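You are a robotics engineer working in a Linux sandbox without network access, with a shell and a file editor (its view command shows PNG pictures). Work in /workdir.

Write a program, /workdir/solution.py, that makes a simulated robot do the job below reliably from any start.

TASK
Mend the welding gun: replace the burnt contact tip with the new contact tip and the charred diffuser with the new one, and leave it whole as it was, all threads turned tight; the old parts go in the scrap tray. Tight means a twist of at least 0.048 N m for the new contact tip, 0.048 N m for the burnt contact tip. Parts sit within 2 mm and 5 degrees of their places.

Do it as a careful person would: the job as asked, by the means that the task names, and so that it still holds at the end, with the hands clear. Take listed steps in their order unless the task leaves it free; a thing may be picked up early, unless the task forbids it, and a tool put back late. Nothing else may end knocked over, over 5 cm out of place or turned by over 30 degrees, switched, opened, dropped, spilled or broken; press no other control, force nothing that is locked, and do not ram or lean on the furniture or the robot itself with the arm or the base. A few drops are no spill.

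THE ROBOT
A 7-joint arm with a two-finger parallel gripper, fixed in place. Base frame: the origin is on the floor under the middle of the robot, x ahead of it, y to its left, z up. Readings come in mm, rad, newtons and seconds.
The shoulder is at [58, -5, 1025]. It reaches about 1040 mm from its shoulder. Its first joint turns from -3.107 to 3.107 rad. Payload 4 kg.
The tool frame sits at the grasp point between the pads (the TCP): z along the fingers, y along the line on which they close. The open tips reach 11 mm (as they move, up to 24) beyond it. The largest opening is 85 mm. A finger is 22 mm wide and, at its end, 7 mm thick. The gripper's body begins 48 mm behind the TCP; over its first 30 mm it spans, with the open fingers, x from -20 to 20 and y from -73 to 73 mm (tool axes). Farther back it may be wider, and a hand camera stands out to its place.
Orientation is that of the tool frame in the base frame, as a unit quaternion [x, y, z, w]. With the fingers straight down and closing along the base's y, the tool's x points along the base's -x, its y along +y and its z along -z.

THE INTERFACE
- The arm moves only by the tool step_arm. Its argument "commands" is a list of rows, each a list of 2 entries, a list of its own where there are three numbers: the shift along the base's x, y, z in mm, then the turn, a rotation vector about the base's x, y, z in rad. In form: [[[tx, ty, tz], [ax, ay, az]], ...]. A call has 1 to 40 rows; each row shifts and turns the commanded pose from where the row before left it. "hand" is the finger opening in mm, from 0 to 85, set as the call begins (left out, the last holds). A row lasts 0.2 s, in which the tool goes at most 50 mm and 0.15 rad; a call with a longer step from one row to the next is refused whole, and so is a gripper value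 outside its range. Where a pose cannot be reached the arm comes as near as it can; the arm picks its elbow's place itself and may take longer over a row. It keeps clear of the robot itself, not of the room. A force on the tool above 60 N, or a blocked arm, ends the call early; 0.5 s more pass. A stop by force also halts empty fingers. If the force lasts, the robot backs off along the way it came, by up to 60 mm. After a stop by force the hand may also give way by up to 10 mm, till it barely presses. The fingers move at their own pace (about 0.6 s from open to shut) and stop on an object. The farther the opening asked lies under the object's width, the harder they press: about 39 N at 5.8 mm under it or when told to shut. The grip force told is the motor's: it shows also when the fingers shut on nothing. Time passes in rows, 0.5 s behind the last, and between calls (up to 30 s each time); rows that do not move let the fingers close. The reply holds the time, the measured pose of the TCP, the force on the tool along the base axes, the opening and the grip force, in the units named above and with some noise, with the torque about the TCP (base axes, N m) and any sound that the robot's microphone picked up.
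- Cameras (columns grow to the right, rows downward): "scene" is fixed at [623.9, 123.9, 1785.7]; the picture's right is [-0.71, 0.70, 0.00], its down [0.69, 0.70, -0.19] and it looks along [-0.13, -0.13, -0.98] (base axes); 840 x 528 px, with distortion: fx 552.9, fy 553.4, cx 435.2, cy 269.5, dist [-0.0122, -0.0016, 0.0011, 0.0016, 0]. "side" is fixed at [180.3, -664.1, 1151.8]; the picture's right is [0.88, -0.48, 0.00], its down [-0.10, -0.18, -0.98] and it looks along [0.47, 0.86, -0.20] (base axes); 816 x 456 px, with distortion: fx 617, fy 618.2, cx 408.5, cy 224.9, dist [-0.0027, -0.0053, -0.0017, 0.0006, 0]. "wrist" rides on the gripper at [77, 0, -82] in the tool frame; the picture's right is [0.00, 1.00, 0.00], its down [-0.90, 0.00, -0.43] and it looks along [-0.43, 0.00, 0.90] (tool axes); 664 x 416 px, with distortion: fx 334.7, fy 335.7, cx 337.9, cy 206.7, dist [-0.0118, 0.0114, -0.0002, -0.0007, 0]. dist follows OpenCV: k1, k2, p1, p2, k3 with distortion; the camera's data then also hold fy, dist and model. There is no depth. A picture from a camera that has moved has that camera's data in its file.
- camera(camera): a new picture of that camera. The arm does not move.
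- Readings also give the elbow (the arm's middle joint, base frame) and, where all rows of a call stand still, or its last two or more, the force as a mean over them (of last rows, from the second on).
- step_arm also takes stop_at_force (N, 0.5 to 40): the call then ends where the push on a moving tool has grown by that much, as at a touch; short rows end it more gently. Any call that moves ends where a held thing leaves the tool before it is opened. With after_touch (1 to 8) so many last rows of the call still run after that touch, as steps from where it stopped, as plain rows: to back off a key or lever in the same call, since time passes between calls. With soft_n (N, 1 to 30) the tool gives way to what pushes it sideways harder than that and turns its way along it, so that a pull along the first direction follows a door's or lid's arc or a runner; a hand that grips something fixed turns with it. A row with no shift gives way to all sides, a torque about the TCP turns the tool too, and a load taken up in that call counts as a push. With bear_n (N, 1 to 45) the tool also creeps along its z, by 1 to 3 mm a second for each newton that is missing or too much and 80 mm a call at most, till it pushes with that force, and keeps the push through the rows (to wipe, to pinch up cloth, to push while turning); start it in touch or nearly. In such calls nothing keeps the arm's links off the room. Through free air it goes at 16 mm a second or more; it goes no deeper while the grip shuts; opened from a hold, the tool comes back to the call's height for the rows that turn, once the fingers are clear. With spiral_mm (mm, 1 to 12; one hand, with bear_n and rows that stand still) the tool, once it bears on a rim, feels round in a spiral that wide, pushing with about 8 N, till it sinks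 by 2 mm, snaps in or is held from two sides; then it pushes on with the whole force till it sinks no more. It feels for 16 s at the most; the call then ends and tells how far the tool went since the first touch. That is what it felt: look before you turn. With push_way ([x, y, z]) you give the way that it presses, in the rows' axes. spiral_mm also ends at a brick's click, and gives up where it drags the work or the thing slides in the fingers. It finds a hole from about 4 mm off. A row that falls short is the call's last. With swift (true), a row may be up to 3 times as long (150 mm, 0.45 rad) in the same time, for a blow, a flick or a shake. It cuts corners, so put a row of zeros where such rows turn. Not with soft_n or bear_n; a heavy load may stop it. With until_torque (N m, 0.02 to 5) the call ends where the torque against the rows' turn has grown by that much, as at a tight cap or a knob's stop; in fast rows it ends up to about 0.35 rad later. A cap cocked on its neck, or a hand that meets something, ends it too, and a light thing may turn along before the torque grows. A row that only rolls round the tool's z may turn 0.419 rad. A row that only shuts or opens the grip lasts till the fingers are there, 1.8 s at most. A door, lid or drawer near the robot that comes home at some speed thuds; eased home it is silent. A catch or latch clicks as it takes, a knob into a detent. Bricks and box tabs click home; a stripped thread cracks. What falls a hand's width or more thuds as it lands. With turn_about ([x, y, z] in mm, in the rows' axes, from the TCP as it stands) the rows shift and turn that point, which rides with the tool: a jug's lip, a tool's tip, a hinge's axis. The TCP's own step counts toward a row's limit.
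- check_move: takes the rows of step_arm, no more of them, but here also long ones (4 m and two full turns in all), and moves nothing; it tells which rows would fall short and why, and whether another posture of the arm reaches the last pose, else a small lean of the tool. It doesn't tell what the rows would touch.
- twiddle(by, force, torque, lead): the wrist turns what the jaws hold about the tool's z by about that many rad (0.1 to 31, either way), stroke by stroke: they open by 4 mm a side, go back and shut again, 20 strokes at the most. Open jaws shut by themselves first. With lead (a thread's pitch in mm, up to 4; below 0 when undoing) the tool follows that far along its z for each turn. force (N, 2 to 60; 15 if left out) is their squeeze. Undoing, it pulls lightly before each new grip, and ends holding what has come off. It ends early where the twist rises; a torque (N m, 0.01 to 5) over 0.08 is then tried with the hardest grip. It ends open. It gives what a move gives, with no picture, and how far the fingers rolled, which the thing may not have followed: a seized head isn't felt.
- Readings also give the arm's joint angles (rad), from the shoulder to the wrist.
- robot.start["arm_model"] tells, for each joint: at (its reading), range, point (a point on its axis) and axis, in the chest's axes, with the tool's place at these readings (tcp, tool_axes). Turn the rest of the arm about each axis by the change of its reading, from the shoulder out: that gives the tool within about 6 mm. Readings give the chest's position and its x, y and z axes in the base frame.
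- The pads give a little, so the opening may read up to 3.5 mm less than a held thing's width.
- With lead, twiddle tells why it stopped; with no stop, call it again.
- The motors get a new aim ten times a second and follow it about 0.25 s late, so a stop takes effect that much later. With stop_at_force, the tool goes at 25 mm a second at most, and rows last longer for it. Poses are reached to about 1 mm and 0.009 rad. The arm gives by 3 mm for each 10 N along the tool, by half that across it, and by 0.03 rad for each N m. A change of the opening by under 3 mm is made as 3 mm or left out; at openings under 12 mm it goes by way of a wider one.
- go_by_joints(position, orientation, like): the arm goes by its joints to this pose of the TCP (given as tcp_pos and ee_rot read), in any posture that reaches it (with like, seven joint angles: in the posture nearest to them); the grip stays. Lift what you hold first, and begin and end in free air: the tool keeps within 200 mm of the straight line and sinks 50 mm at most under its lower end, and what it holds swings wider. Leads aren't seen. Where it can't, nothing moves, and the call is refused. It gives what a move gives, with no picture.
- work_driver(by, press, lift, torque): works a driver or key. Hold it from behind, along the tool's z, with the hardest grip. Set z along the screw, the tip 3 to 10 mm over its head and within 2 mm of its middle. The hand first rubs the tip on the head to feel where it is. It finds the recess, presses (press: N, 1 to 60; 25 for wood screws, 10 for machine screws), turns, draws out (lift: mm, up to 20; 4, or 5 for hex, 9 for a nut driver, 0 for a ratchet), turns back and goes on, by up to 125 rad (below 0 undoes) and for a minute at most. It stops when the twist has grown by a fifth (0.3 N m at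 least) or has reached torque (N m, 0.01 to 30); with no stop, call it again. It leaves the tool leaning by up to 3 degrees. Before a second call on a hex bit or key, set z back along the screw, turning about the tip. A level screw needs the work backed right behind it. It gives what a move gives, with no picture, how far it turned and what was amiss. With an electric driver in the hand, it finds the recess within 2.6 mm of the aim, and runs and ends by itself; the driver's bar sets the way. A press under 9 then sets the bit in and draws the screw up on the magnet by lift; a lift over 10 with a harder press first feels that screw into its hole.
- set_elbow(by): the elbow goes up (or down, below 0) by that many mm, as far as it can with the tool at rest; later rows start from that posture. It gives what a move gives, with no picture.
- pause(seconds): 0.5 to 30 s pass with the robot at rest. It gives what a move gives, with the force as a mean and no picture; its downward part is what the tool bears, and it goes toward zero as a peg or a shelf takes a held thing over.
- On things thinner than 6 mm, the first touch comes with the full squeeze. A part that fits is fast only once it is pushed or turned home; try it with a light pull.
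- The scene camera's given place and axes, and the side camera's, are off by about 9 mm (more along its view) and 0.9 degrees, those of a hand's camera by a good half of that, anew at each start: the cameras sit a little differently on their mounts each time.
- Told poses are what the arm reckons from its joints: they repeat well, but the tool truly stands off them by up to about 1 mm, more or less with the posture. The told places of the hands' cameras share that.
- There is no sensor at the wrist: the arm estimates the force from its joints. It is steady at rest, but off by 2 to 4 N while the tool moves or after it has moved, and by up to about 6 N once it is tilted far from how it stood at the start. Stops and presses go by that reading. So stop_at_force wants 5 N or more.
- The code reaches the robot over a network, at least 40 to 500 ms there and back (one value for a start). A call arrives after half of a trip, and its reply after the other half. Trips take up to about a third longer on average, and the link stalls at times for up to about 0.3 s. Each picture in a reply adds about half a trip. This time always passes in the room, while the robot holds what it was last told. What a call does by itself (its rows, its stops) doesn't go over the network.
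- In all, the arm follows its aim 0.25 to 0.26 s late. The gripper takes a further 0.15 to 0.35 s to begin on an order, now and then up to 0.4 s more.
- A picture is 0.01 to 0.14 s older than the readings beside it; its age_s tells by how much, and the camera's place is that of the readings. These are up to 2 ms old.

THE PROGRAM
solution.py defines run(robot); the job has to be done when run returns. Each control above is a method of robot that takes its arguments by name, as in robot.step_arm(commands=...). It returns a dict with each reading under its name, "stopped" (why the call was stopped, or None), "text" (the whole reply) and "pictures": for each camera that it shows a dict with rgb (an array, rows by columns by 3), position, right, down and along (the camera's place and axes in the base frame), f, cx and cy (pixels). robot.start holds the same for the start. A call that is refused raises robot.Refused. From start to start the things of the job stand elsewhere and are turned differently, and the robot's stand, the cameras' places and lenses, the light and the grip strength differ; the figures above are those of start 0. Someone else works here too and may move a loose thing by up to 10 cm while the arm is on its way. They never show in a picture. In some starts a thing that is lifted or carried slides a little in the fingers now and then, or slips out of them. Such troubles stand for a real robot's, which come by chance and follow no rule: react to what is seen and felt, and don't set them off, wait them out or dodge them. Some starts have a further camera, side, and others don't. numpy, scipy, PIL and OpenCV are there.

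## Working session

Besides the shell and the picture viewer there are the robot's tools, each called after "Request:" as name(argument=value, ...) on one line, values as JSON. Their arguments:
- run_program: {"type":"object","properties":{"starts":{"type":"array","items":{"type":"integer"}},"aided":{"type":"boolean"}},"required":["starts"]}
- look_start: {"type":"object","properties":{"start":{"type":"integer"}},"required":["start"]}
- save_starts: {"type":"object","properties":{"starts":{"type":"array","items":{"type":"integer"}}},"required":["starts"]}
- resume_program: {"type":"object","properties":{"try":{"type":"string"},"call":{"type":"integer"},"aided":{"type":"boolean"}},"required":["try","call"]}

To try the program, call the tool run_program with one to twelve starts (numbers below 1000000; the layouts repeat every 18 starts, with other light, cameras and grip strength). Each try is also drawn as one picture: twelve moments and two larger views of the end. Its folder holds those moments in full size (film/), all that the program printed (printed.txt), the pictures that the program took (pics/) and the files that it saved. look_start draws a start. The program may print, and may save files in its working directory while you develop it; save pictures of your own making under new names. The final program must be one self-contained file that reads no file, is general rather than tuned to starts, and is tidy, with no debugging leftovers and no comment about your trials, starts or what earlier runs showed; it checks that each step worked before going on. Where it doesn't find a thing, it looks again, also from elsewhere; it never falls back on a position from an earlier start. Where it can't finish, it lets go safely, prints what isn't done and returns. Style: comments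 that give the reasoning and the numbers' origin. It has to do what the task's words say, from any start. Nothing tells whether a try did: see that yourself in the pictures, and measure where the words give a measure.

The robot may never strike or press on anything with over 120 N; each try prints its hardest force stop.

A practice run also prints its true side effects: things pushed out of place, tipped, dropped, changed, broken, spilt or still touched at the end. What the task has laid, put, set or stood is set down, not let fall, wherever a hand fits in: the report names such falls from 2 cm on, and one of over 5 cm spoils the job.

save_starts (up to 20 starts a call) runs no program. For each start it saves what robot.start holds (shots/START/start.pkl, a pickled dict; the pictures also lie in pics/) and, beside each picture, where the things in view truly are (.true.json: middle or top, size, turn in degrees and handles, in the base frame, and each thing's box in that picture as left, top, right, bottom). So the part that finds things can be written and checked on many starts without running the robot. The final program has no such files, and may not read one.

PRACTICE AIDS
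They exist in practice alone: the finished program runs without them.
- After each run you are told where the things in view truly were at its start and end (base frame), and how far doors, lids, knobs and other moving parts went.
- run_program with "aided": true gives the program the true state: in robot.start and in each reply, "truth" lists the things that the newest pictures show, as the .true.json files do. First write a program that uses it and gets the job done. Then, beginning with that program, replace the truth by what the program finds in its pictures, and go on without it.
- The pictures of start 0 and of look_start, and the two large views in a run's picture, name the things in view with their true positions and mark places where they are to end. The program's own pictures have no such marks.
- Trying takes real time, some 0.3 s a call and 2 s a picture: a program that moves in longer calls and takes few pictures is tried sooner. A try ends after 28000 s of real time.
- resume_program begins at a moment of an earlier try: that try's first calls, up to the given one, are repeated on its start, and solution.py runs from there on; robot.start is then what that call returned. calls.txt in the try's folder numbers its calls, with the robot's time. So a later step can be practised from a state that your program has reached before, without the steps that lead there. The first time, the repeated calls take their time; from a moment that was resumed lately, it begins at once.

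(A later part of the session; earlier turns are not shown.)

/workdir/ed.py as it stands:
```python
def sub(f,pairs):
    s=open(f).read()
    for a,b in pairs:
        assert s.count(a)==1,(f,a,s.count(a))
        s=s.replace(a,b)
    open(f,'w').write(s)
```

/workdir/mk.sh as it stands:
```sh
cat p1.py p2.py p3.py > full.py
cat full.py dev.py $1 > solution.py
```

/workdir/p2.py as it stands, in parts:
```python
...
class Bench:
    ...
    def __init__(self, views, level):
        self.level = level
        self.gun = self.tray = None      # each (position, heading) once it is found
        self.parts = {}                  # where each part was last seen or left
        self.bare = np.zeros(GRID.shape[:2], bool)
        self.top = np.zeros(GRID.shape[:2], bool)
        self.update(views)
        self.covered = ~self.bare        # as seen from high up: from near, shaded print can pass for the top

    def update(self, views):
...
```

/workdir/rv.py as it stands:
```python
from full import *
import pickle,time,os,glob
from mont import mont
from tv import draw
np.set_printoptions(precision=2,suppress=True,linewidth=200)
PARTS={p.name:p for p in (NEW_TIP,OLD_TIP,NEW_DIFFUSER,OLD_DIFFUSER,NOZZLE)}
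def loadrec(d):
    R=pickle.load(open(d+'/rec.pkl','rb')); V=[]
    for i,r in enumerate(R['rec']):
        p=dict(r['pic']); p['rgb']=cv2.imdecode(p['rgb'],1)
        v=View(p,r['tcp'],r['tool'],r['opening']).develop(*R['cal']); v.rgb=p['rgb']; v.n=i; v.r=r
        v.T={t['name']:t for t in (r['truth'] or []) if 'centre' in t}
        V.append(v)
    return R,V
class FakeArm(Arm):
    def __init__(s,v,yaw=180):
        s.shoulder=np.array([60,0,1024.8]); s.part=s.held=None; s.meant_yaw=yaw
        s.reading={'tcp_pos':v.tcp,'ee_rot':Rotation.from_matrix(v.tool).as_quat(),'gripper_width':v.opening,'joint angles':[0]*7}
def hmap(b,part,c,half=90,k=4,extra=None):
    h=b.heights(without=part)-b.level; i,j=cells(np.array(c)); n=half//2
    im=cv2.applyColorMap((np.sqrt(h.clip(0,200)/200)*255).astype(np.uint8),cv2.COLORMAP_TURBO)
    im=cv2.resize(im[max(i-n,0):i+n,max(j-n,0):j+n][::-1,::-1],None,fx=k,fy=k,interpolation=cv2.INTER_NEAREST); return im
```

```bash
cd /workdir && sed -n 1,480p p3.py
```

```text
# -------------------------------------------------------------------- the arm

STILL = [[0, 0, 0], [0, 0, 0]]
WIDE = 85


class Slip(Exception):
    """The part is not in the fingers, or not where it was seen: it has to be found anew."""


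@dataclass
class Stance:
    """A pose of the tool, with its fingers closing level.

    The camera is on the side opposite to yaw. Pitch leans the fingers away from the
    camera's side, so -90 is a level hand with the camera on top. Yaw is not wrapped:
    the last joint can't turn round and round.
    """
    position: np.ndarray
    yaw: float
    pitch: float = 0.0

    def tool(self):
        ahead = heading(self.yaw)
        cos, sin, _ = heading(self.pitch)
        return np.column_stack([-cos * ahead - sin * UP, heading(self.yaw + 90), sin * ahead - cos * UP])

    @classmethod
    def putting(cls, in_tool, at, yaw, pitch):
        """The stance that brings a point of the tool frame to a point of the room."""
        return cls(at - cls(at, yaw, pitch).tool @ in_tool, yaw, pitch)

    def raised(self, by):
        return Stance(self.position + by * UP, self.yaw, self.pitch)

    def place(self, points):
        return self.position + points @ self.tool.T

    def in_room(self, held):
        return Pose(self.place(held.middle), self.tool @ held.axis)

    def in_hand(self, pose):
        """A part's pose in the tool frame once the pads have centred it between them."""
        flat = np.array([1, 0, 1])
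        return Pose((pose.middle - self.position) @ self.tool * flat, unit(pose.axis @ self.tool * flat))


def lean(held):
    """How far a held part's head is turned from the wrist toward the camera's side.

    Pitching the tool by as much the other way stands the part upright.
    """
    return math.degrees(math.atan2(held.axis[0], -held.axis[2]))


def wrap(angle):
    return (angle + 180) % 360 - 180


def line(corners):
    """Stances along these corners, near enough together for a row each (150 mm a second)."""
    way = [corners[0]]
    for a, b in zip(corners, corners[1:]):
        shift, yaw, pitch = b.position - a.position, b.yaw - a.yaw, b.pitch - a.pitch
        count = max(math.ceil(max(np.linalg.norm(shift) / 30, math.hypot(yaw, pitch) / 7)), 1)
        way += [Stance(a.position + t * shift, a.yaw + t * yaw, a.pitch + t * pitch)
                for t in np.arange(1, count + 1) / count]
    return way


class Arm:
    """The robot's calls, with the newest readings and what the fingers hold."""

    def __init__(self, robot):
        self.robot, self.reading = robot, robot.start
        self.shoulder = np.array(robot.start["chest position"]) + [60, 0, 0]
        self.part = self.held = None     # the part in the fingers, its pose in the tool frame
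        self.meant_yaw = 0.0

    @property
    def position(self):
        return np.array(self.reading["tcp_pos"], float)

    @property
    def tool(self):
        return Rotation.from_quat(self.reading["ee_rot"]).as_matrix()

    @property
    def opening(self):
        return self.reading["gripper_width"]

    @property
    def stance(self):
        tool = self.tool
        yaw = bearing(tool[:, 1]) - 90
        pitch = math.degrees(math.atan2(tool[:, 2] @ heading(yaw), -tool[2, 2]))
        # With the fingers about straight down, the last joint tells the whole turns.
        wound = self.middle_yaw(self.position) + math.degrees(self.reading["joint angles"][6])
        near = wound if abs(pitch) < 10 else self.meant_yaw
        return Stance(self.position, near + wrap(yaw - near), pitch)

    @property
    def flipped(self):
        """Whether the forearm has rolled over, so that the wrist bends the other way."""
        joints = self.reading["joint angles"]
        return abs(joints[4]) > math.pi / 2 and joints[5] < 0

    def middle_yaw(self, position):
        """The yaw at which the last joint is in the middle of its range."""
        return bearing(position - self.shoulder) + 180

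    def reaches(self, stance):
        """The wrist, 310 mm behind the TCP, gets 735 mm from the shoulder at the most."""
        return 300 < np.linalg.norm(stance.position - 310 * stance.tool[:, 2] - self.shoulder) < 728

    def call(self, control, **arguments):
        self.reading = getattr(self.robot, control)(**arguments)
        if self.part and ("left the tool" in self.reading["text"] or self.opening < self.part.radius):
            self.part = self.held = None
            raise Slip
        return self.reading

    def rows(self, way):
        """Rows from the measured pose on, so that no error of an earlier move is kept."""
        rows, position, tool = [], self.position, self.tool
        for stance in way:
            turn = Rotation.from_matrix(stance.tool @ tool.T).as_rotvec()
            rows.append([(stance.position - position).tolist(), turn.tolist()])
            position, tool = stance.position, stance.tool
        return rows

    def can_follow(self, way):
        if not all(map(self.reaches, way)):
            return False
        coarse = way[::-1][::len(way) // 40 + 1][::-1]
        return "fall short" not in self.robot.check_move(commands=self.rows(coarse))["text"]

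    def follow(self, way):
        """Go along stances through free air. A call turns less than half a turn."""
        for first in range(0, len(way), 24):
            stretch = way[first:first + 24]
            self.meant_yaw = stretch[len(stretch) // 2].yaw
            self.call("step_arm", commands=self.rows(stretch) + [STILL])
            self.meant_yaw = stretch[-1].yaw
            if np.linalg.norm(self.position - stretch[-1].position) > 15:
                raise Trouble(f"the arm was held up on its way ({self.reading['stopped']})")

    def settle(self, stance):
        """Go the last bit to a stance; the joints stick by up to 1 mm, so it may take some nudges."""
        for _ in range(4):
            turn = Rotation.from_matrix(stance.tool @ self.tool.T).magnitude()
            if np.abs(stance.position - self.position).max() < 0.45 and turn < 0.008:
                break
            self.follow(line([self.stance, stance])[1:])

    def shift(self, by, step=8, **options):
        """A straight move, with no correction that might push sideways."""
        count = min(math.ceil(np.linalg.norm(by) / step) or 1, 39)
        self.call("step_arm", commands=[[(by / count).tolist(), [0, 0, 0]]] * count + [STILL], **options)

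    def feel_down(self, height, way=UP):
        """Lower the TCP along a line to that height or to a touch; 7 N is over the reading's drift."""
        self.shift((height - self.position[2]) * way / way[2], step=4, stop_at_force=7)

    def bear_down(self, force, **options):
        return self.call("step_arm", commands=[STILL] * 8, bear_n=force, push_way=[0, 0, -1], **options)

    def lifts(self):
        """Whether what is held follows a pull of 8 N, under which the arm itself gives by 2.4 mm."""
        start = self.position
        self.call("step_arm", commands=[STILL] * 5, bear_n=8, push_way=[0, 0, 1])
        if self.position[2] > start[2] + 6:
            return True
        self.shift(start - self.position)
        return False

    def twist(self, force):
        """Twist to and fro by 0.6 rad while pulling up with that force, or pushing down if below 0.

        This turns most of a push fit's friction sideways. Far out the shoulder lifts only
        19 N and the pads hold some 30 N, and the nozzle's fit may take more than either.
        """
        roomy = math.copysign(0.12, self.middle_yaw(self.position) - self.stance.yaw)
        rows = [[[0, 0, 0], [0, 0, turn]] for turn in [roomy] * 5 + [-roomy] * 5 + [0]]
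        way = [0, 0, math.copysign(1, force)]
        return self.call("step_arm", commands=rows, bear_n=abs(force), push_way=way)

    def go_by_joints(self, stance):
        """Go to a stance in the plain posture: elbow up, neither upper arm nor forearm rolled."""
        swing = math.radians(bearing(stance.position - self.shoulder))
        roll = math.radians(stance.yaw - self.middle_yaw(stance.position))
        self.call("go_by_joints", position=stance.position.tolist(),
                  orientation=Rotation.from_matrix(stance.tool).as_quat().tolist(),
                  like=[swing, 0.3, 0, 1.4, 0, 1.5 + math.radians(stance.pitch), roll])
        self.meant_yaw = stance.yaw

    def set_hand(self, opening):
        self.call("step_arm", commands=[STILL] * 2, hand=opening)

    def grip(self, part, pose):
        self.set_hand(0)
        if abs(self.opening - 2 * part.radius) > 3.5:
            raise Slip
        self.part, self.held = part, self.stance.in_hand(pose)

    def release(self):
        """Let go and say where the part was left."""
        part, pose = self.part, self.stance.in_room(self.held)
        self.part = self.held = None
        self.set_hand(finger_gap(part))
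        return pose

    def view(self):
        picture = self.robot.camera(camera="wrist")["pictures"]["wrist"]
        return View(picture, self.position, self.tool, self.opening)


def finger_gap(part):
    """The opening to go over a part: 7 mm to spare on either side."""
    return 2 * part.radius + 14


# ------------------------------------------------------------------- planning

# The rest of the hand as (x, y, z) ranges in the tool frame, measured in side views:
# links, knuckles, palm, plug, camera, camera housing, wrist.
BODY_BOXES = (((-18, 18), (-55, 55), (-50, -28)), ((-20, 20), (-73, 73), (-100, -48)),
              ((-37, 37), (-37, 37), (-170, -100)), ((-53, -30), (-17, 17), (-118, -83)),
              ((37, 98), (-17, 17), (-118, -80)), ((33, 78), (-45, 45), (-167, -137)),
              ((-46, 46), (-46, 46), (-360, -170)))


PITCHES = (0, -12, 12, -24, 24, -35, 35, -45, 45)     # beyond these the camera meets the bench


def box_points(box, spacing):
    """Points all over the faces of a box."""
    ticks = [np.linspace(low, high, math.ceil((high - low) / spacing) + 1) for low, high in box]
    points = np.array(list(itertools.product(*ticks)))
    return points[np.isclose(points[:, :, None], box).any((1, 2))]


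@functools.cache
def hand_points(*openings):
    """The hand's surface in the tool frame, with its fingers at each of these openings."""
    fingers = [box_points(box, 8) for opening in openings for box in finger_boxes(opening)]
    return np.concatenate(fingers + [box_points(box, 16) for box in BODY_BOXES])


def part_points(part, held):
    r = part.radius
    across, side, height = box_points(((-r, r), (-r, r), (0, part.length)), 8).T[:, :, None]
    return held.at(part, height) + across * np.cross(held.axis, [0, 1, 0]) + side * [0, 1, 0]


class Room:
    """Judges how closely points come to what stands on the bench."""

    def __init__(self, heights, slack=0):
        self.maps = [(widened(heights, margin - slack), cost)
                     for margin, cost in ((0, 25), (2, 8), (6, 2), (12, 0))]

    def cost(self, points):
        cost = math.inf
        for heights, price in self.maps:
            if sunk(points, heights) > -1:
                break
            cost = price
        return cost


class Passage:
    """Judges grips that the hand comes to along its own axis, which may lead under the gun's neck."""

    def __init__(self, bench, part, pose, slack=0):
        self.part, self.pose = part, pose
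        self.low = Room(bench.heights(part, torch=False, neck=False), slack)
        heights = bench.heights(part, torch=not bench.on_gun(pose))
        self.high, self.outside = Room(heights, slack), Room(heights)
        self.ceiling = bench.level + 50 + 2 * slack      # the underside of the neck's bend is 60 mm up

    def cost(self, grip, hand):
        points = grip.place(hand)
        return max(self.low.cost(points), self.high.cost(points[points[:, 2] > self.ceiling]),
                   self.outside.cost(poised(self.part, self.pose, grip).place(hand)))


def ranked(options):
    """The stances of (cost, stance) pairs, cheapest first, one for each way of turning the tool."""
    best = {}
    for cost, stance in sorted(options, key=lambda option: option[0]):
        if cost < math.inf:
            best.setdefault((round(stance.yaw), round(stance.pitch)), stance)
    return list(best.values())


class Planner:
    """Chooses stances and ways that keep the hand, and what it holds, off everything else."""

    def __init__(self, arm, bench):
        self.arm, self.bench = arm, bench

    def yaws(self, position, angles=range(0, 360, 15)):
        """These angles as yaws within the last joint's range, each with a small cost for the turn."""
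        middle, now = self.arm.middle_yaw(position), self.arm.stance.yaw
        yaws = [middle + wrap(angle - middle) for angle in angles]
        return [(yaw, abs(yaw - now) / 200 + max(abs(yaw - middle) - 130, 0) / 10)
                for yaw in yaws if abs(yaw - middle) < 172]

    def clear_heights(self, without=None):
        """What the hand stays over in travel: 16 mm covers the corners that the lagging arm cuts."""
        return widened(self.bench.heights(without), 16) + 16

    def go(self, stances, before=lambda stance: stance, opening=None):
        """Travel to the place `before` the first of these stances that can be reached, and return it."""
        arm = self.arm
        points = hand_points(round(arm.opening), opening or round(arm.opening))
        if arm.part:
            points = np.concatenate([points, part_points(arm.part, arm.held)])
        start, heights = arm.stance, self.clear_heights(arm.part)
        for stance in stances[:12]:
            goal = before(stance)
            # Far out the arm can't rise much, so it may have to draw in to turn the hand.
            routes = [[start, goal], [start, self.drawn_in(start), self.drawn_in(goal), goal]]
            # A steeply leaning hand that turned could pass in line with the forearm and flip it.
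            if max(abs(start.pitch), abs(goal.pitch)) > 40 and abs(goal.yaw - start.yaw) > 20:
                del routes[0]
            for corners in routes:
                way = self.over(corners, points, heights)
                if arm.can_follow(way + [stance]):
                    if opening and opening < arm.opening - 3:     # it travels with the narrower hand
                        arm.set_hand(opening)
                    arm.follow(way)
                    if opening and opening > arm.opening + 3:
                        arm.set_hand(opening)
                    return stance
        return None

    def drawn_in(self, stance):
        """The stance with the hand upright and no more than 520 mm out from the shoulder."""
        out = (stance.position - self.arm.shoulder) * [1, 1, 0]
        return Stance(stance.position - unit(out) * max(np.linalg.norm(out) - 520, 0), stance.yaw)

    @staticmethod
    def over(corners, points, heights):
        """The way along the corners, lifted in one arch that is no higher than it has to be."""
        straight = line(corners)
        low = np.array([stance.position[2] for stance in straight])
        high = low + maximum_filter([max(sunk(s.place(points), heights), 0.0) for s in straight], 3)
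        arch = np.minimum(np.maximum.accumulate(high), np.maximum.accumulate(high[::-1])[::-1])
        lifted = [stance.raised(by) for stance, by in zip(straight, arch - low)]
        # A corner that comes twice is a row of rest, which keeps the ends of the way upright.
        return line([corners[0], lifted[0], *lifted, lifted[-1], corners[-1]])[1:]

    def lookouts(self, point, distance, unlike=None):
        """Stances with a free view of a point, and 30 degrees from the view `unlike`, if given."""
        arm = self.arm
        points = hand_points(round(arm.opening) if arm.part else WIDE)
        heights, clear, options = self.bench.heights(arm.part), self.clear_heights(arm.part), []
        for (yaw, cost), pitch, back in itertools.product(self.yaws(point, range(0, 360, 30)),
                                                          (0, -25, 25), (0, 25, 50, 100, 150)):
            stance = Stance.putting([0, 0, distance + back], point, yaw, pitch)
            eye = stance.place(View.LENS_AT)
            if unlike and unit(eye - point) @ unit(unlike.eye - point) > math.cos(math.radians(30)):
                continue
            if arm.reaches(stance.raised(20)) and sunk(stance.place(points), clear) <= 0:
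                cost += back / 10 + abs(pitch) / 4 + 30 * self.bench.hides(point, eye, heights)
                options.append((cost, stance))
        return ranked(options)

    def grips(self, part, pose, for_gun, slack=0):
        """Stances to take a part. With for_gun, those from which it can go right on come first."""
        bench, on_gun = self.bench, self.bench.on_gun(pose)
        passage, heights = Passage(bench, part, pose, slack), bench.heights(without=part)
        points, tip = hand_points(finger_gap(part), 2 * part.radius), fingertip(2 * part.radius)
        hold = pose.at(part, part.hold)
        # The fingertips stay 1.7 mm over what the part rests on.
        spare = hold[2] - pose.middle[2] + (part.length / 2 if pose.standing else part.radius) - 1.7
        angles = range(0, 360, 15) if pose.standing else bearing(pose.axis) + np.array([0, 180])
        pitches = [0] if on_gun else PITCHES
        options = []
        for (yaw, turn_cost), pitch, across, deepest in itertools.product(
                self.yaws(hold, angles), pitches, [0] if on_gun else [0, -4, 4, -8, 8], (8, 0)):
            cos, sin, _ = heading(pitch)
            depth = min(deepest, (spare - 11 * abs(sin) + across * sin) / cos)
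            stance = Stance.putting([across, 0, tip - depth], hold, yaw, pitch)
            held = stance.in_hand(pose)
            cost = turn_cost + abs(pitch) / 6 + abs(across) / 2 + self.hold_cost(part, held, for_gun)
            if cost < math.inf and self.arm.reaches(start := poised(part, pose, stance)):
                blind = not on_gun and bench.hides(pose.middle, start.place(View.LENS_AT), heights)
                options.append((cost + 10 * blind + passage.cost(stance, points), stance))
        return ranked(options)

    def end_grips(self, part, pose, gap):
        """Stances to take a lying part by its ends, with the fingertips 1.7 mm over what it lies on."""
        passage, points = Passage(self.bench, part, pose), hand_points(gap, part.length)
        yaws, options = self.yaws(pose.middle, bearing(pose.axis) + np.array([90, 270])), []
        for (yaw, cost), pitch, across in itertools.product(yaws, PITCHES, (0, -4, 4, -8, 8)):
            cos, sin, _ = heading(pitch)
            depth = (part.radius - 1.7 - 11 * abs(sin) + across * sin) / cos
            stance = Stance.putting([across, 0, fingertip(part.length) - depth], pose.middle, yaw, pitch)
            if depth > 0:
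                options.append((cost + abs(pitch) / 6 - depth + passage.cost(stance, points), stance))
        return ranked(options)

    def end_rests(self, part, pose, grip, gap):
        """Stances that lay a part in the open, as it lay when it was taken by its ends."""
        room, spot = Room(self.bench.heights(without=part)), self.bench.free_spot(part) + part.radius * UP
        rests = [(cost, Stance.putting((pose.middle - grip.position) @ grip.tool, spot, yaw, grip.pitch))
                 for yaw, cost in self.yaws(spot)]
        points = hand_points(gap, part.length)
        return ranked((cost + room.cost(rest.place(points)), rest) for cost, rest in rests)

    @staticmethod
    def hold_cost(part, held, for_gun):
        """Low where the pads cover much of the part's full width, and can put it on the gun."""
        tip = fingertip(2 * part.radius)
        full = [height for height, radius in part.profile if radius == part.radius]
        x, _, z = held.at(part, np.arange(full[0], full[-1], 0.5)[:, None]).T
        covered = 0.5 * ((np.abs(x) < 11) & (z < tip - 1) & (z > tip - 37)).sum()
        if covered < 5:
            return math.inf
        # A part that is pinched by the very ends of the pads is easily pushed out of them.
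        cost = max(18 - covered, 0) + 3 * max(4 - (tip - held.at(part, part.hold)[2]), 0)
        if for_gun and not ready_for_gun(part, held):
            # It will have to be laid down first, which takes a hand within 50 degrees of upright.
            cost += 60 if abs(lean(held)) < 140 else math.inf
        return cost

    def on_seat(self):
        """Stances that hold the part upright on its seat."""
        arm, seat = self.arm, self.bench.seat(self.arm.part)
        room = Room(self.bench.heights(without=arm.part, torch=False))
        points, options = hand_points(finger_gap(arm.part)), []
        for yaw, cost in self.yaws(seat.middle):
            stance = Stance.putting(arm.held.middle, seat.middle, yaw, -lean(arm.held))
            # A level hand comes from the side: pointing straight out, the wrist would flip over.
            strain = 10 * abs(stance.tool[:, 2] @ unit((seat.middle - arm.shoulder) * [1, 1, 0]) - 0.2)
            options.append((cost + strain + 3 * room.cost(stance.place(points)), stance))
        return ranked(options)

    def at_rest(self, spot, for_gun):
        """Stances that rest the held part on a spot; with for_gun, so that a better grip can follow."""
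        arm, part = self.arm, self.arm.part
        room = Room(self.bench.heights(without=part))
        points, options = hand_points(finger_gap(part), 2 * part.radius), []
        for (yaw, cost), tilt in itertools.product(self.yaws(spot), (0, 90, -90, 180)):
            pitch = wrap(tilt - lean(arm.held))
            middle = spot + UP * (part.radius if tilt % 180 else part.length / 2)
            stance = Stance.putting(arm.held.middle, middle, yaw, pitch)
            # Where the fingers would touch first, the part is let down the last few mm.
            drop = max(spot[2] + 1.5 - stance.place(points)[:, 2].min(), 0)
            axis = stance.tool @ arm.held.axis
            awkward = axis[2] < -0.7 or axis @ unit(arm.shoulder - spot) > 0.7
            if abs(pitch) < 55 and drop < 12:
                cost += abs(pitch) / 6 + 3 * drop + room.cost(stance.raised(drop).place(points))
                options.append((cost + 100 * (for_gun and awkward), stance.raised(drop)))
        return ranked(options)


def ready_for_gun(part, held):
    """Whether a hand that holds the part so can put it on: not from below, nor by its foot."""
    corners = np.array([[x, 0, fingertip(2 * part.radius)] for x in (-11, 11)])
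    return -40 < lean(held) < 105 and ((corners - held.at(part, 0)) @ held.axis).min() > part.bare_foot


def hover(part, pose, stance):
    """How far over a grip the fingertips are 20 mm clear of the part's top."""
    top = pose.middle[2] + (part.length / 2 if pose.standing else part.radius)
    return top + 20 - stance.place(hand_points(finger_gap(part)))[:, 2].min()


def poised(part, pose, grip):
    """Where the hand waits on its own axis before a grip; leaning, it is also clear of the gun's neck."""
    cos, sin, _ = heading(grip.pitch)
    back = hover(part, pose, grip) / cos + 25 * abs(sin)
    return Stance(grip.position - back * grip.tool[:, 2], grip.yaw, grip.pitch)
```

```bash
cd /workdir && sed -n 481,991p p3.py
```

```text
# -------------------------------------------------------------------- the job

def stances(*rows):
    return [Stance(np.array([x, y, 1090.0]), yaw, pitch) for x, y, yaw, pitch in rows]


# Two tours high over the bench, on which every part of it is seen from several sides.
TOURS = (stances((500, -120, 90, -20), (500, 100, 90, 0), (560, -60, 180, -20),
                 (540, 240, 180, -30), (480, 330, 270, -20), (500, 100, 270, 0)),
         stances((380, -330, 60, -15), (600, -200, 130, -30), (400, -40, 180, -10), (620, 60, 180, -40),
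                 (400, 250, 200, -10), (560, 380, 240, -30), (380, 440, 300, -15)))
MIDDLE = np.array([500.0, 100, 1090])
TRIES = 8


class Job:
    def __init__(self, robot):
        self.arm = Arm(robot)
        self.bench = self.planner = self.calibration = None
        self.balks = collections.Counter()     # per part, the grips in a row that met something

    # ---- looking

    def look(self):
        return self.arm.view().develop(*self.calibration)

    def tour(self, stops):
        """Raw views from the stops of a tour, beginning at its nearer end."""
        arm, views = self.arm, []
        for stop in stops if arm.stance.yaw < 180 else stops[::-1]:
            if self.planner:
                self.planner.go([stop], opening=WIDE)
            else:
                arm.follow(line([arm.stance, stop])[1:])
            views.append(arm.view())
        return views

    def look_over(self, stops):
        views = [view.develop(*self.calibration) for view in self.tour(stops)]
        self.bench.update(views)
        self.bench.covered = ~self.bench.bare
        self.bench.find_tray(views)
        return views

    def look_close(self, point, count=2):
        """Views of a point from different sides."""
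        views = []
        for _ in range(count):
            lookouts = self.planner.lookouts(point, 60, unlike=views[-1] if views else None)
            if self.planner.go(lookouts, opening=WIDE):
                views.append(self.look())
        return views

    def unfold(self):
        """Bring the arm into its plain posture, elbow up and wrist untwisted, if it is not."""
        arm, joints = self.arm, self.arm.reading["joint angles"]
        with contextlib.suppress(arm.robot.Refused):     # then it works on as it is
            if arm.flipped:
                # The forearm can roll back only with the hand in line with it, or the tool swings wide.
                start, ahead = arm.stance, np.array([600.0, 0, 1150])
                yaw = 360 * round((start.yaw - math.degrees(joints[6])) / 360)
                arm.follow(line([start, Stance(start.position, yaw), Stance(ahead, yaw, 54)])[1:])
                arm.go_by_joints(Stance(ahead, 180, -54))
                arm.follow(line([arm.stance, Stance(MIDDLE, 180)])[1:])
            elif abs(joints[2]) > 0.9 or abs(joints[4]) > 0.9:
                arm.go_by_joints(Stance(MIDDLE, 90 if arm.stance.yaw < 180 else 270))

    def stand_back(self):
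        """Take the hand high over the middle of the bench, and the arm into its plain posture."""
        yaw = self.arm.stance.yaw
        self.planner.go([Stance(MIDDLE, yaw + turn) for turn in (0, -60, 60)])
        self.unfold()

    def survey(self):
        """Calibrate the camera, measure the gun closely and see where the other things are."""
        self.arm.set_hand(WIDE)
        self.unfold()
        views, trouble = [], None
        for stops in TOURS:
            views += self.tour(stops)
            try:
                error, colour, level = calibrate(views)
                self.calibration = error, colour
                self.find_gun(views, level)
                break
            except Trouble as amiss:
                trouble = amiss
        else:
            raise trouble
        if not self.bench.find_tray(views):
            self.locate_tray()
        for part in (NEW_TIP, NEW_DIFFUSER):
            for pose in self.bench.search(part, views)[:1]:
                self.bench.parts[part] = pose

    def find_gun(self, views, level):
        bench = Bench(views, level)
        nozzles = [refine(NOZZLE, rough, views, span=21, rises=(-3, 0, 3))
                   for rough in rough_poses(NOZZLE, views, level + NOZZLE.seat, bench.top, lying=False)]
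        nozzle = max(nozzles, key=lambda pose: pose.score, default=None)
        if nozzle is None or nozzle.score < 0.2:
            raise Trouble("the gun can't be found")
        bench.find_gun(nozzle.middle)
        bench.find_tray(views)
        self.bench, self.planner = bench, Planner(self.arm, bench)
        close = self.look_close(nozzle.middle + 20 * UP, count=3)
        nozzle = refine(NOZZLE, nozzle, close, rises=np.arange(-4.5, 5, 1.5))
        if nozzle.score < NOZZLE.sure:
            raise Trouble("the gun's nozzle can't be made out")
        # The seated nozzle gives the bench's level better than the far views do.
        bench.level = nozzle.at(NOZZLE, 0)[2] - NOZZLE.seat
        bench.find_gun(nozzle.middle)
        bench.parts.update({part: bench.seat(part) for part in (NOZZLE, OLD_TIP, OLD_DIFFUSER)})

    def inspect(self, part, rough, again=True):
        """The part's pose from close views of where it is thought to be, or None."""
        bench = self.bench
        bench.parts[part] = rough
        views = self.look_close(rough.middle)
        if not views:
            return None
        bench.update(views)
        if bench.on_gun(rough):
            rises = np.arange(-3, part.travel + 3, 1.5)
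            poses = [refine(part, bench.seat(part), views, span=1.5, rises=rises)]
        else:
            poses = bench.search(part, views, near=rough.middle)
        if not poses or poses[0].score < part.sure / 2:
            return None
        best = poses[0]
        if np.linalg.norm(best.middle[:2] - rough.middle[:2]) > 35:
            # So far off only one of the views shows it, and one alone is easily deceived.
            return self.inspect(part, best, again=False) if again else None
        # From near the holes are 0.18 deep or more; the leaflet's pale corner has none.
        plain = part.holes and not bench.on_gun(best) and hole_depth(part, best, views) < 0.06
        return best if best.score > part.sure and not plain else None

    def guesses(self, part):
        """Where to look for a part: where it was last, then wherever the tours show its like."""
        if part in self.bench.parts:
            yield self.bench.parts[part]
        for stops in TOURS:
            self.bench.parts.pop(part, None)
            tried = []
            for pose in self.bench.search(part, self.look_over(stops)):
                if len(tried) < 3 and pose.score > 0.15 and all(
                        np.linalg.norm(pose.middle - other) > 50 for other in tried):
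                    tried.append(pose.middle)
                    yield pose

    def locate(self, part):
        if self.arm.flipped or abs(self.arm.stance.pitch) > 60:     # a level hand leaves the arm twisted
            self.stand_back()
        for rough in self.guesses(part):
            pose = self.inspect(part, rough)
            if pose:
                self.bench.parts[part] = pose
                return pose
        self.bench.parts.pop(part, None)
        raise Trouble(f"the {part.name} can't be found")

    def locate_tray(self):
        """Look for the tray where it was, then all over: it may have been moved."""
        bench = self.bench
        if bench.tray and self.planner.go(self.planner.lookouts(bench.tray[0], 170)):
            if bench.find_tray([self.look()]):
                return
        for stops in TOURS:
            if bench.find_tray(self.look_over(stops)):
                return
        raise Trouble("the scrap tray can't be found")

    # ---- handling

    def go_round(self, part, pose, for_gun=False):
        """Bring the open fingers down round a part; returns its pose as last seen."""
        bench, planner, on_gun = self.bench, self.planner, self.bench.on_gun(pose)
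        if on_gun:      # the gun's axis is known better than one part shows it
            pose = Pose(np.r_[bench.gun[0][:2], pose.middle[2]], UP)
        grip = self.approach(part, pose, planner.grips(part, pose, for_gun), finger_gap(part))
        if not grip and not pose.standing and self.pull_clear(part, pose):
            raise Slip
        # The map draws things some 4 mm too wide, so a place that seems too tight is tried by feel.
        grip = grip or self.approach(part, pose, planner.grips(part, pose, for_gun, 4), finger_gap(part))
        if not grip:
            raise Trouble(f"the hand can't get at the {part.name}")
        if not on_gun:
            # A last look from right over it shows whether it has rolled or been moved since.
            view = self.look()
            seen = refine(part, pose, [view], span=3)
            if seen.score > 0.8 * part.sure:
                turn = 0 if pose.standing else wrap(bearing(seen.axis) - bearing(pose.axis))
                grip = Stance.putting(grip.in_hand(pose).middle, seen.middle, grip.yaw + turn, grip.pitch)
                pose = seen
            elif not bench.hides(pose.middle, view.eye, bench.heights(without=part)):
                raise Slip
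        self.reach_in(part, pose, grip)
        return pose

    def approach(self, part, pose, grips, opening):
        """Poise the hand before the best of these grips; each balk passes over two more of them."""
        return self.planner.go(grips[2 * self.balks[part]:], functools.partial(poised, part, pose), opening)

    def reach_in(self, part, pose, grip):
        """Feel along the hand's axis to a grip, and back out if something is in the way."""
        arm, start = self.arm, poised(part, pose, grip)
        arm.settle(start)
        for _ in range(2):      # the force's drift alone doesn't stop it twice
            arm.feel_down(grip.position[2], way=grip.tool[:, 2])
            if arm.position[2] < grip.position[2] + 3:
                self.balks[part] = 0
                return arm.settle(grip)
        self.balks[part] += 1
        arm.shift(start.position - arm.position)
        raise Slip

    def pull_clear(self, part, pose):
        """Take a part that lies close along something by its two ends, and lay it in the open."""
        arm, planner, gap = self.arm, self.planner, min(part.length + 14, WIDE)
        grip = self.approach(part, pose, planner.end_grips(part, pose, gap), gap)
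        if not grip:
            return False
        back = poised(part, pose, grip).position - grip.position
        self.reach_in(part, pose, grip)
        arm.set_hand(0)
        arm.shift(back)
        rest = arm.opening > part.length / 2 and planner.go(planner.end_rests(part, pose, grip, gap),
                                                            lambda stance: stance.raised(20))
        if rest:
            arm.feel_down(rest.position[2])
        else:
            self.reach_in(part, pose, grip)
        arm.set_hand(gap)
        arm.shift(back)
        return True

    def take(self, part, pose, for_gun=False):
        """Grip a part and draw it clear of the gun or of what it rests on."""
        arm, on_gun = self.arm, self.bench.on_gun(pose)
        arm.grip(part, self.go_round(part, pose, for_gun))
        if not on_gun:
            return arm.shift(poised(part, pose, arm.stance).position - arm.position)
        clear = arm.position[2] + part.travel + 12
        if part is NOZZLE:
            self.twist_off()
        elif part in (OLD_TIP, NEW_TIP) and not (self.bench.gap(part, pose) > part.home and arm.lifts()):
            self.unscrew()
        arm.shift((clear - arm.position[2]) * UP)
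        if arm.position[2] < clear - 4:
            raise Slip

    def twist_off(self):
        """Work the nozzle off its push fit."""
        free = self.arm.position[2] + NOZZLE.started
        for force in (16, 16, 16, 22, 28, 35):
            if self.arm.twist(force)["tcp_pos"][2] > free:
                return
        raise Slip

    def unscrew(self):
        """The thread is four turns long; a call does two and a half."""
        arm = self.arm
        part, held, arm.part = arm.part, arm.held, None     # the fingers open between strokes
        for _ in range(4):
            if "come off" in arm.call("twiddle", by=-31, force=60, lead=-THREAD_PITCH)["text"]:
                return arm.grip(part, arm.stance.in_room(held))
        raise Slip

    def carry(self, choices, lift):
        """Carry the held part to `lift` over one of the stances that choices() gives.

        There the hand is turned and shifted by as much as the part has slid in the
        fingers. Returns the stance that is left to go down to, or None.
        """
        arm = self.arm
        for _ in range(3):
            if arm.flipped:
                self.stand_back()
            stance = self.planner.go(choices(), lambda stance: stance.raised(lift))
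            if not stance:
                return None
            before, seen = arm.held, fit_in_hand(arm.part, arm.held, self.look())
            if seen.score > arm.part.sure / 2:
                arm.held = seen
            turn = wrap(lean(before) - lean(arm.held))
            if abs(turn) < 8:
                aim = stance.place(before.middle)
                stance = Stance.putting(arm.held.middle, aim, stance.yaw, stance.pitch + turn)
                arm.settle(stance.raised(lift))
                return stance
        return None

    def let_go(self):
        """Open the fingers and draw them up clear of the part."""
        arm, part = self.arm, self.arm.part
        pose = self.bench.parts[part] = arm.release()
        arm.shift(hover(part, pose, arm.stance) * UP)

    def put_down(self, spot, for_gun=False):
        """Lower the held part on to a spot until it touches, and let go."""
        arm = self.arm
        stance = self.carry(lambda: self.planner.at_rest(spot, for_gun), lift=20)
        if not stance:
            raise Trouble(f"the {arm.part.name} can't be put down")
        for _ in range(2):
            arm.feel_down(stance.position[2] - 8)
            if arm.position[2] < stance.position[2] + 5:
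                break
        self.let_go()

    def park(self):
        self.put_down(self.bench.free_spot(self.arm.part), for_gun=True)

    def put_in_tray(self):
        """Each old part has its own half of the tray, so that neither is set on the other."""
        self.locate_tray()
        middle, angle = self.bench.tray
        others = [pose.middle for part, pose in self.bench.parts.items()
                  if part != self.arm.part and self.bench.in_tray(pose)]
        spots = [middle + side * heading(angle) + TRAY_FLOOR * UP for side in (-28, 28)]
        self.put_down(max(spots, key=lambda spot: min((np.linalg.norm(spot - other) for other in others),
                                                      default=-np.linalg.norm(spot - self.arm.position))))

    def put_on(self):
        """Set the held part on the gun. If the grip won't do for that, it is laid down instead."""
        arm, part = self.arm, self.arm.part
        for _ in range(3):
            lift = part.travel + 16
            stance = ready_for_gun(part, arm.held) and self.carry(self.planner.on_seat, lift)
            if not stance:
                break
            if self.feel_in(stance) if part is NEW_TIP else self.feel_on(part, stance):
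                return self.let_go()
            arm.shift((stance.position[2] + lift - arm.position[2]) * UP)
        self.park()

    def feel_on(self, part, seated):
        """Lower a part toward the stance in which it is seated, feeling round where it is caught."""
        arm = self.arm
        for attempt in range(3):
            arm.feel_down(seated.position[2] - 4)
            if arm.position[2] < seated.position[2] + part.started:
                arm.bear_down(12 if part is NOZZLE else 5)
                return True
            arm.bear_down(8, spiral_mm=4 + attempt)
        return False

    def feel_in(self, seated):
        """Stand the tip in the mouth of its bore, which it enters by only 3 mm.

        That is too little to tell by height alone, so it has to be caught from the sides
        as well. No stop by force here: a level hand misreads it and then gives way sideways.
        """
        arm = self.arm
        arm.settle(seated.raised(NEW_TIP.travel + 3))
        felt = arm.bear_down(8, spiral_mm=4)
        went = felt.get("the tool went since the first touch")
        # A tip that is in the bore at once keeps the spiral from getting anywhere.
        caught = "it sank" in felt["text"] or (went is not None and np.hypot(*went[:2]) < 2)
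        return caught and arm.position[2] < seated.position[2] + NEW_TIP.started

    def screw_tight(self, pose):
        """Turn the tip down until a fresh grip gets it no further.

        0.12 N m is two and a half times what counts as tight; the thread bears over 0.2.
        """
        arm = self.arm
        self.go_round(NEW_TIP, pose)
        tight = False
        for _ in range(5):
            reply = arm.call("twiddle", by=31, force=30, torque=0.12, lead=THREAD_PITCH)
            tight = "rose to the torque" in reply["text"] and abs(reply["fingers rolled"]) < 0.5
            if tight:
                break
        arm.set_hand(finger_gap(NEW_TIP))
        arm.shift(45 * UP)
        return tight

    def press_home(self, pose):
        """Twist the nozzle down until its catch snaps, and once more for the last millimetre."""
        arm, snapped = self.arm, False
        arm.grip(NOZZLE, self.go_round(NOZZLE, pose))
        start = arm.position[2]
        for force in (14, 17, 20, 24, 28):
            snapped = "snap" in arm.twist(-force)["text"]
            if snapped:
                arm.twist(-force)
                break
        # One that doesn't move under the hardest push was home before.
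        home = snapped or start - arm.position[2] < 1.5
        self.let_go()
        return home

    # ---- the steps

    def lost(self, part):
        """After a slip, note where to look first and let whatever fell come to rest."""
        arm, bench = self.arm, self.bench
        fingers = arm.stance.place(np.array([0, 0, 20]))
        if bench.on_gun(Pose(fingers, UP)):
            bench.parts[part] = bench.seat(part)
        else:
            bench.parts[part] = Pose(np.r_[fingers[:2], bench.level + part.length / 2], UP)
        arm.part = arm.held = None
        arm.set_hand(finger_gap(part))
        arm.call("pause", seconds=2)

    def remove(self, part, put, is_there):
        """Take a part off the gun and put it away, until a look shows that it is there."""
        pose = self.bench.parts.get(part)
        if not (pose and self.bench.on_gun(pose)):
            pose = self.locate(part)
        for _ in range(TRIES):
            if is_there(pose):
                return
            try:
                self.take(part, pose)
                put()
            except Slip:
                self.lost(part)
            pose = self.locate(part)
        raise Trouble(f"the {part.name} can't be put away")

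    def install(self, part, fasten=None):
        """Put a part on the gun and fasten it, until a look shows that it is home."""
        fast, fastenings = not fasten, 0
        for _ in range(TRIES + 2):
            pose = self.locate(part)
            gap = self.bench.gap(part, pose)
            if fast and gap < part.home:
                return
            try:
                if fasten and gap < part.started + 2 and fastenings < 2:
                    fastenings += 1
                    fast = fasten(pose)
                else:
                    fast, fastenings = not fasten, 0
                    self.take(part, pose, for_gun=True)
                    self.put_on()
            except Slip:
                self.lost(part)
        raise Trouble(f"the {part.name} won't go home")

    def in_tray(self, pose):
        if not self.bench.tray:
            self.locate_tray()
        return self.bench.in_tray(pose)

    def scrap(self, part):
        self.remove(part, self.put_in_tray, self.in_tray)

    def take_out(self, part):
        """Scrap a part. If it goes astray on the way, the mending goes on: the last step sees to it."""
        try:
            self.scrap(part)
        except Trouble:
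            if self.arm.part or self.inspect(part, self.bench.seat(part)):
                raise
            del self.bench.parts[part]

    def steps(self):
        return [("find the gun", self.survey),
                ("take off the nozzle",
                 lambda: self.remove(NOZZLE, self.park, lambda pose: not self.bench.on_gun(pose))),
                ("scrap the burnt tip", lambda: self.take_out(OLD_TIP)),
                ("scrap the charred diffuser", lambda: self.take_out(OLD_DIFFUSER)),
                ("put on the new diffuser", lambda: self.install(NEW_DIFFUSER)),
                ("screw in the new tip", lambda: self.install(NEW_TIP, self.screw_tight)),
                ("press the nozzle home", lambda: self.install(NOZZLE, self.press_home)),
                ("see that the old parts are in the tray",
                 lambda: [self.scrap(part) for part in (OLD_TIP, OLD_DIFFUSER)])]

    def attempt(self, step):
        """Every step can be taken up anew, so one that fails gets a second go with a free hand."""
        try:
            step()
        except (Trouble, self.arm.robot.Refused):
            self.withdraw()
            step()

    def withdraw(self):
        """Set down whatever is still held, and take the hand up and away from the work."""
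        arm = self.arm
        if arm.part:
            with contextlib.suppress(Slip):
                try:
                    self.park()
                except Trouble:
                    arm.feel_down(self.bench.level)
                    self.let_go()
        if self.planner:
            self.stand_back()


def run(robot):
    job = Job(robot)
    steps = job.steps()
    for number, (_, step) in enumerate(steps):
        try:
            job.attempt(step)
        except (Trouble, robot.Refused) as trouble:
            print(f"Stopped: {trouble}. Not done: " + "; ".join(name for name, _ in steps[number:]) + ".")
            break
    else:
        print("The gun is mended and the old parts are in the scrap tray.")
    try:
        job.withdraw()
    except (Trouble, robot.Refused) as trouble:
        print(f"The hand could not be drawn back: {trouble}.")
```

```bash
cd /workdir && cat dev.py && cat moved.py
```

```text
# ======================= development harness (not part of the final program)
import pickle, time, traceback
np.set_printoptions(precision=1, suppress=True, linewidth=200)
REC = []; T = {}; _run = run; _LOG = open('log.txt', 'w'); NOTE = []
def log(*a):
    print(*a, file=_LOG, flush=True)
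def _extra(rep):
    skip=('stops so far','t:','tcp_pos','ee_rot','force:','torque:','gripper_width','grip_force','joint angles','elbow','chest','joints allow','mean force')
    return ' | '.join(l for l in rep['text'].split('\n') if not l.startswith(skip))
class Spy:
    def __init__(s, r): s.r = r; s.start = r.start; s.Refused = r.Refused; s.n = 0; s.t = 0; s.low = 1e9
    def __getattr__(s, name):
        def f(**kw):
            rep = getattr(s.r, name)(**kw); s.n += 1
            for t in rep.get('truth', []):
                if 'centre' in t: T[t['name']] = t
            if name == 'camera':
                s.pic = rep['pictures']['wrist']; s.truth = rep.get('truth')
            elif name == 'check_move':
                if 'fall short' in rep['text']: log('      check:', rep['text'][:150])
            else:
                s.t = rep['t']; e = _extra(rep); s.low = min(s.low, rep['elbow'][2])
                if e or name != 'step_arm' or 'bear_n' in kw:
                    log('   #%d %.0fs %s' % (s.n, s.t, name), {k: v for k, v in kw.items() if k not in ('commands', 'push_way', 'like', 'orientation')}, rep['tcp_pos'], 'F', rep['force'], 'w', rep['gripper_width'], e.replace('the force on the tool changed by as much as was asked; the commanded pose now lies on the row\'s line, as far along as the tool got','touch').replace('; the commanded pose is now the measured one','')[:260])
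            return rep
        return f
def _err(part, pose):
    t = T.get(part.name)
    return '' if t is None else ' err %s tilt %s' % (pose.middle - t['centre'], t['tilt'])
def _wrap(owner, name, after=None, before=None):
    f = owner[name] if isinstance(owner, dict) else getattr(owner, name)
    def g(*a, **k):
        if before: before(*a, **k)
        r = f(*a, **k)
        if after: after(r, *a, **k)
        return r
    if isinstance(owner, dict): owner[name] = g
    else: setattr(owner, name, g)
def _view(v, arm):
    v.n = len(REC); p = dict(SPY.pic); p['rgb'] = cv2.imencode('.png', p['rgb'])[1]
    REC.append(dict(pic=p, tcp=v.tcp, tool=v.tool, opening=v.opening, truth=SPY.truth, call=SPY.n, part=arm.part and arm.part.name, held=arm.held and (arm.held.middle, arm.held.axis)))
LOG = []
_wrap(Arm, 'view', _view)
def _search(r, b, part, views, near=None):
    log('   search', part.name, [v.n for v in views], [(p.middle.round().tolist(), 'S%d' % p.axis[2] if p.standing else 'L%.0f' % bearing(p.axis), round(p.score, 2)) for p in r[:3]].__repr__().replace('np.float64',''), 'holes %.2f/%.2f' % (hole_depth(part, r[0], views), hole_depth(part, Pose(r[0].middle, -r[0].axis), views)) if r and part.holes else '')
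    LOG.append(('search', part.name, [v.n for v in views], near, b.level, b.gun, b.tray, [(p.middle, p.axis, p.score) for p in r]))
_wrap(Bench, 'search', _search)
def _refine(r, part, rough, views, span=4.5, rises=(0,), turns=0):
    if span in (1.5, 3, 4.5):
        log('   refine', part.name, [v.n for v in views], r.middle, 'd', r.middle - rough.middle, '%.2f' % r.score, _err(part, r))
        LOG.append(('refine', part.name, [v.n for v in views], (rough.middle, rough.axis), span, rises, (r.middle, r.axis, r.score)))
_wrap(globals(), 'refine', _refine)
def _hand(r, part, exp, v):
    log('   in hand', part.name, v.n, 'exp', exp.middle, '%.1f' % lean(exp), 'got', r.middle, '%.1f %.2f' % (lean(r), r.score), 'true', (T[part.name]['centre'] - v.tcp) @ v.tool if part.name in T else '', T.get(part.name, {}).get('tilt', ''))
    LOG.append(('hand', part.name, v.n, (exp.middle, exp.axis), (r.middle, r.axis, r.score)))
_wrap(globals(), 'fit_in_hand', _hand)
_wrap(Job, 'inspect', lambda r, j, part, rough, **k: log('  inspect', part.name, '->', r and (r.middle, '%.2f' % r.score, _err(part, r))))
_wrap(Arm, 'grip', lambda r, a, part, pose: log('  grip', part.name, a.position, 'yaw %.0f pitch %.0f w %.1f f %.0f' % (a.stance.yaw, a.stance.pitch, a.opening, a.reading['grip_force']), a.held.middle, '%.0f' % lean(a.held)))
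_wrap(Job, 'carry', lambda r, j, *a, **k: log('  carry ->', r and (r.position, round(r.yaw), round(r.pitch)), np.round(j.arm.reading['joint angles'], 1)))
for _n in ('survey', 'take', 'park', 'put_in_tray', 'put_on', 'screw_tight', 'press_home', 'lost', 'pull_clear', 'remove', 'install', 'withdraw', 'look_over'):
    _wrap(Job, _n, before=lambda j, *a, _n=_n, **k: log('%s #%d %.0fs' % (_n.upper() if _n in ('lost','look_over') else _n, SPY.n, SPY.t), *[x.name for x in a if isinstance(x, Part)]))
_init = Job.__init__
def _jinit(s, r):
    global JOB
    _init(s, r); JOB = s
Job.__init__ = _jinit
def run(robot):
    global SPY
    SPY = Spy(robot); t0 = time.process_time()
    try:
        _run(SPY)
    finally:
        b = JOB.bench
        pickle.dump(dict(rec=REC, log=LOG, cal=JOB.calibration, bench=b and (b.level, b.gun, b.tray)), open('rec.pkl', 'wb'))
        t = open('log.txt').read()
        print('cpu %.0f elbow %.0f' % (time.process_time() - t0, SPY.low), {k: t.count(k) for k in ('LOST', 'LOOK_OVER', 'left the tool', '-> None', 'check:', 'take #', 'snap', 'thud', 'crack', 'blocked') if t.count(k)})
import pickle,glob,sys,numpy as np,os
for d in [d for pat in sys.argv[1:] for d in sorted(glob.glob('runs/%s_*'%pat))]:
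    if not os.path.exists(d+'/rec.pkl'): continue
    R=pickle.load(open(d+'/rec.pkl','rb')); last={}; first={}
    for r in R['rec']:
        for t in r['truth'] or []:
            if 'centre' not in t: continue
            n=t['name']; c=np.array(t['centre'],float)
            if n in last and np.linalg.norm(c-last[n][0])>8 and r['part']!=n and last[n][2]!=n and abs(c[2]-last[n][0][2])<6:
                print(d[5:],n,'calls',last[n][1],r['call'],last[n][0],c,'hand',r['tcp'].round())
            last[n]=(c,r['call'],r['part'])
```

```bash
cd /workdir && python - <<'E'
from ed import sub
sub('p2.py',[("        self.covered = ~self.bare        # as seen from high up: from near, shaded print can pass for the top\n",
"        self.covered = ~self.bare        # as seen from high up: from near, shaded print looks like the top\n")])
E
sh mk.sh && python -c "import full" && awk 'length>108 {print FILENAME": "FNR": "length}' full.py; python -m pyflakes full.py 2>&1 | head; cat a27.py; python a27.py && ls -la v/a.png
```

```text
python3.13: No module named pyflakes
from rv import *
ims=[]
for d in ['027_start38','027_start36','027_start44','027_start29','027_start42','024_start33']:
    R,V=loadrec('runs/'+d); level,gun,tray=R['bench']
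    b=Bench(V[:6],level); b.gun=gun; b.tray=tray; t=time.time()
    ims.append(hmap(b,NEW_DIFFUSER,[650,100,0],390,1)); print(time.time()-t,V[1].T.get('leaflet'))
    if len(ims)<7:
        k=[L[2] for L in R['log'] if L[0]=='search' and len(L[2])==2][:3]
        for vs in k: b.update([V[i] for i in vs])
        ims.append(hmap(b,NEW_DIFFUSER,[650,100,0],390,1))
mont(ims,'v/a.png',3,1.2)
0.02442026138305664 {'name': 'leaflet', 'centre': [798.0, 165.0, 873.0], 'size': [420.0, 193.0, 265.0], 'yaw': -96.0, 'tilt': 0, 'foot_top_z': [740.0, 1005.0]}
0.019515514373779297 None
0.02901911735534668 {'name': 'leaflet', 'centre': [801.0, 191.0, 873.0], 'size': [420.0, 193.0, 265.0], 'yaw': -80.0, 'tilt': 0, 'foot_top_z': [740.0, 1005.0]}
0.01999640464782715 None
0.021064281463623047 None
0.021737098693847656 None
-rw-r--r-- 1 agent agent 331984 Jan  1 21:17 v/a.png
```

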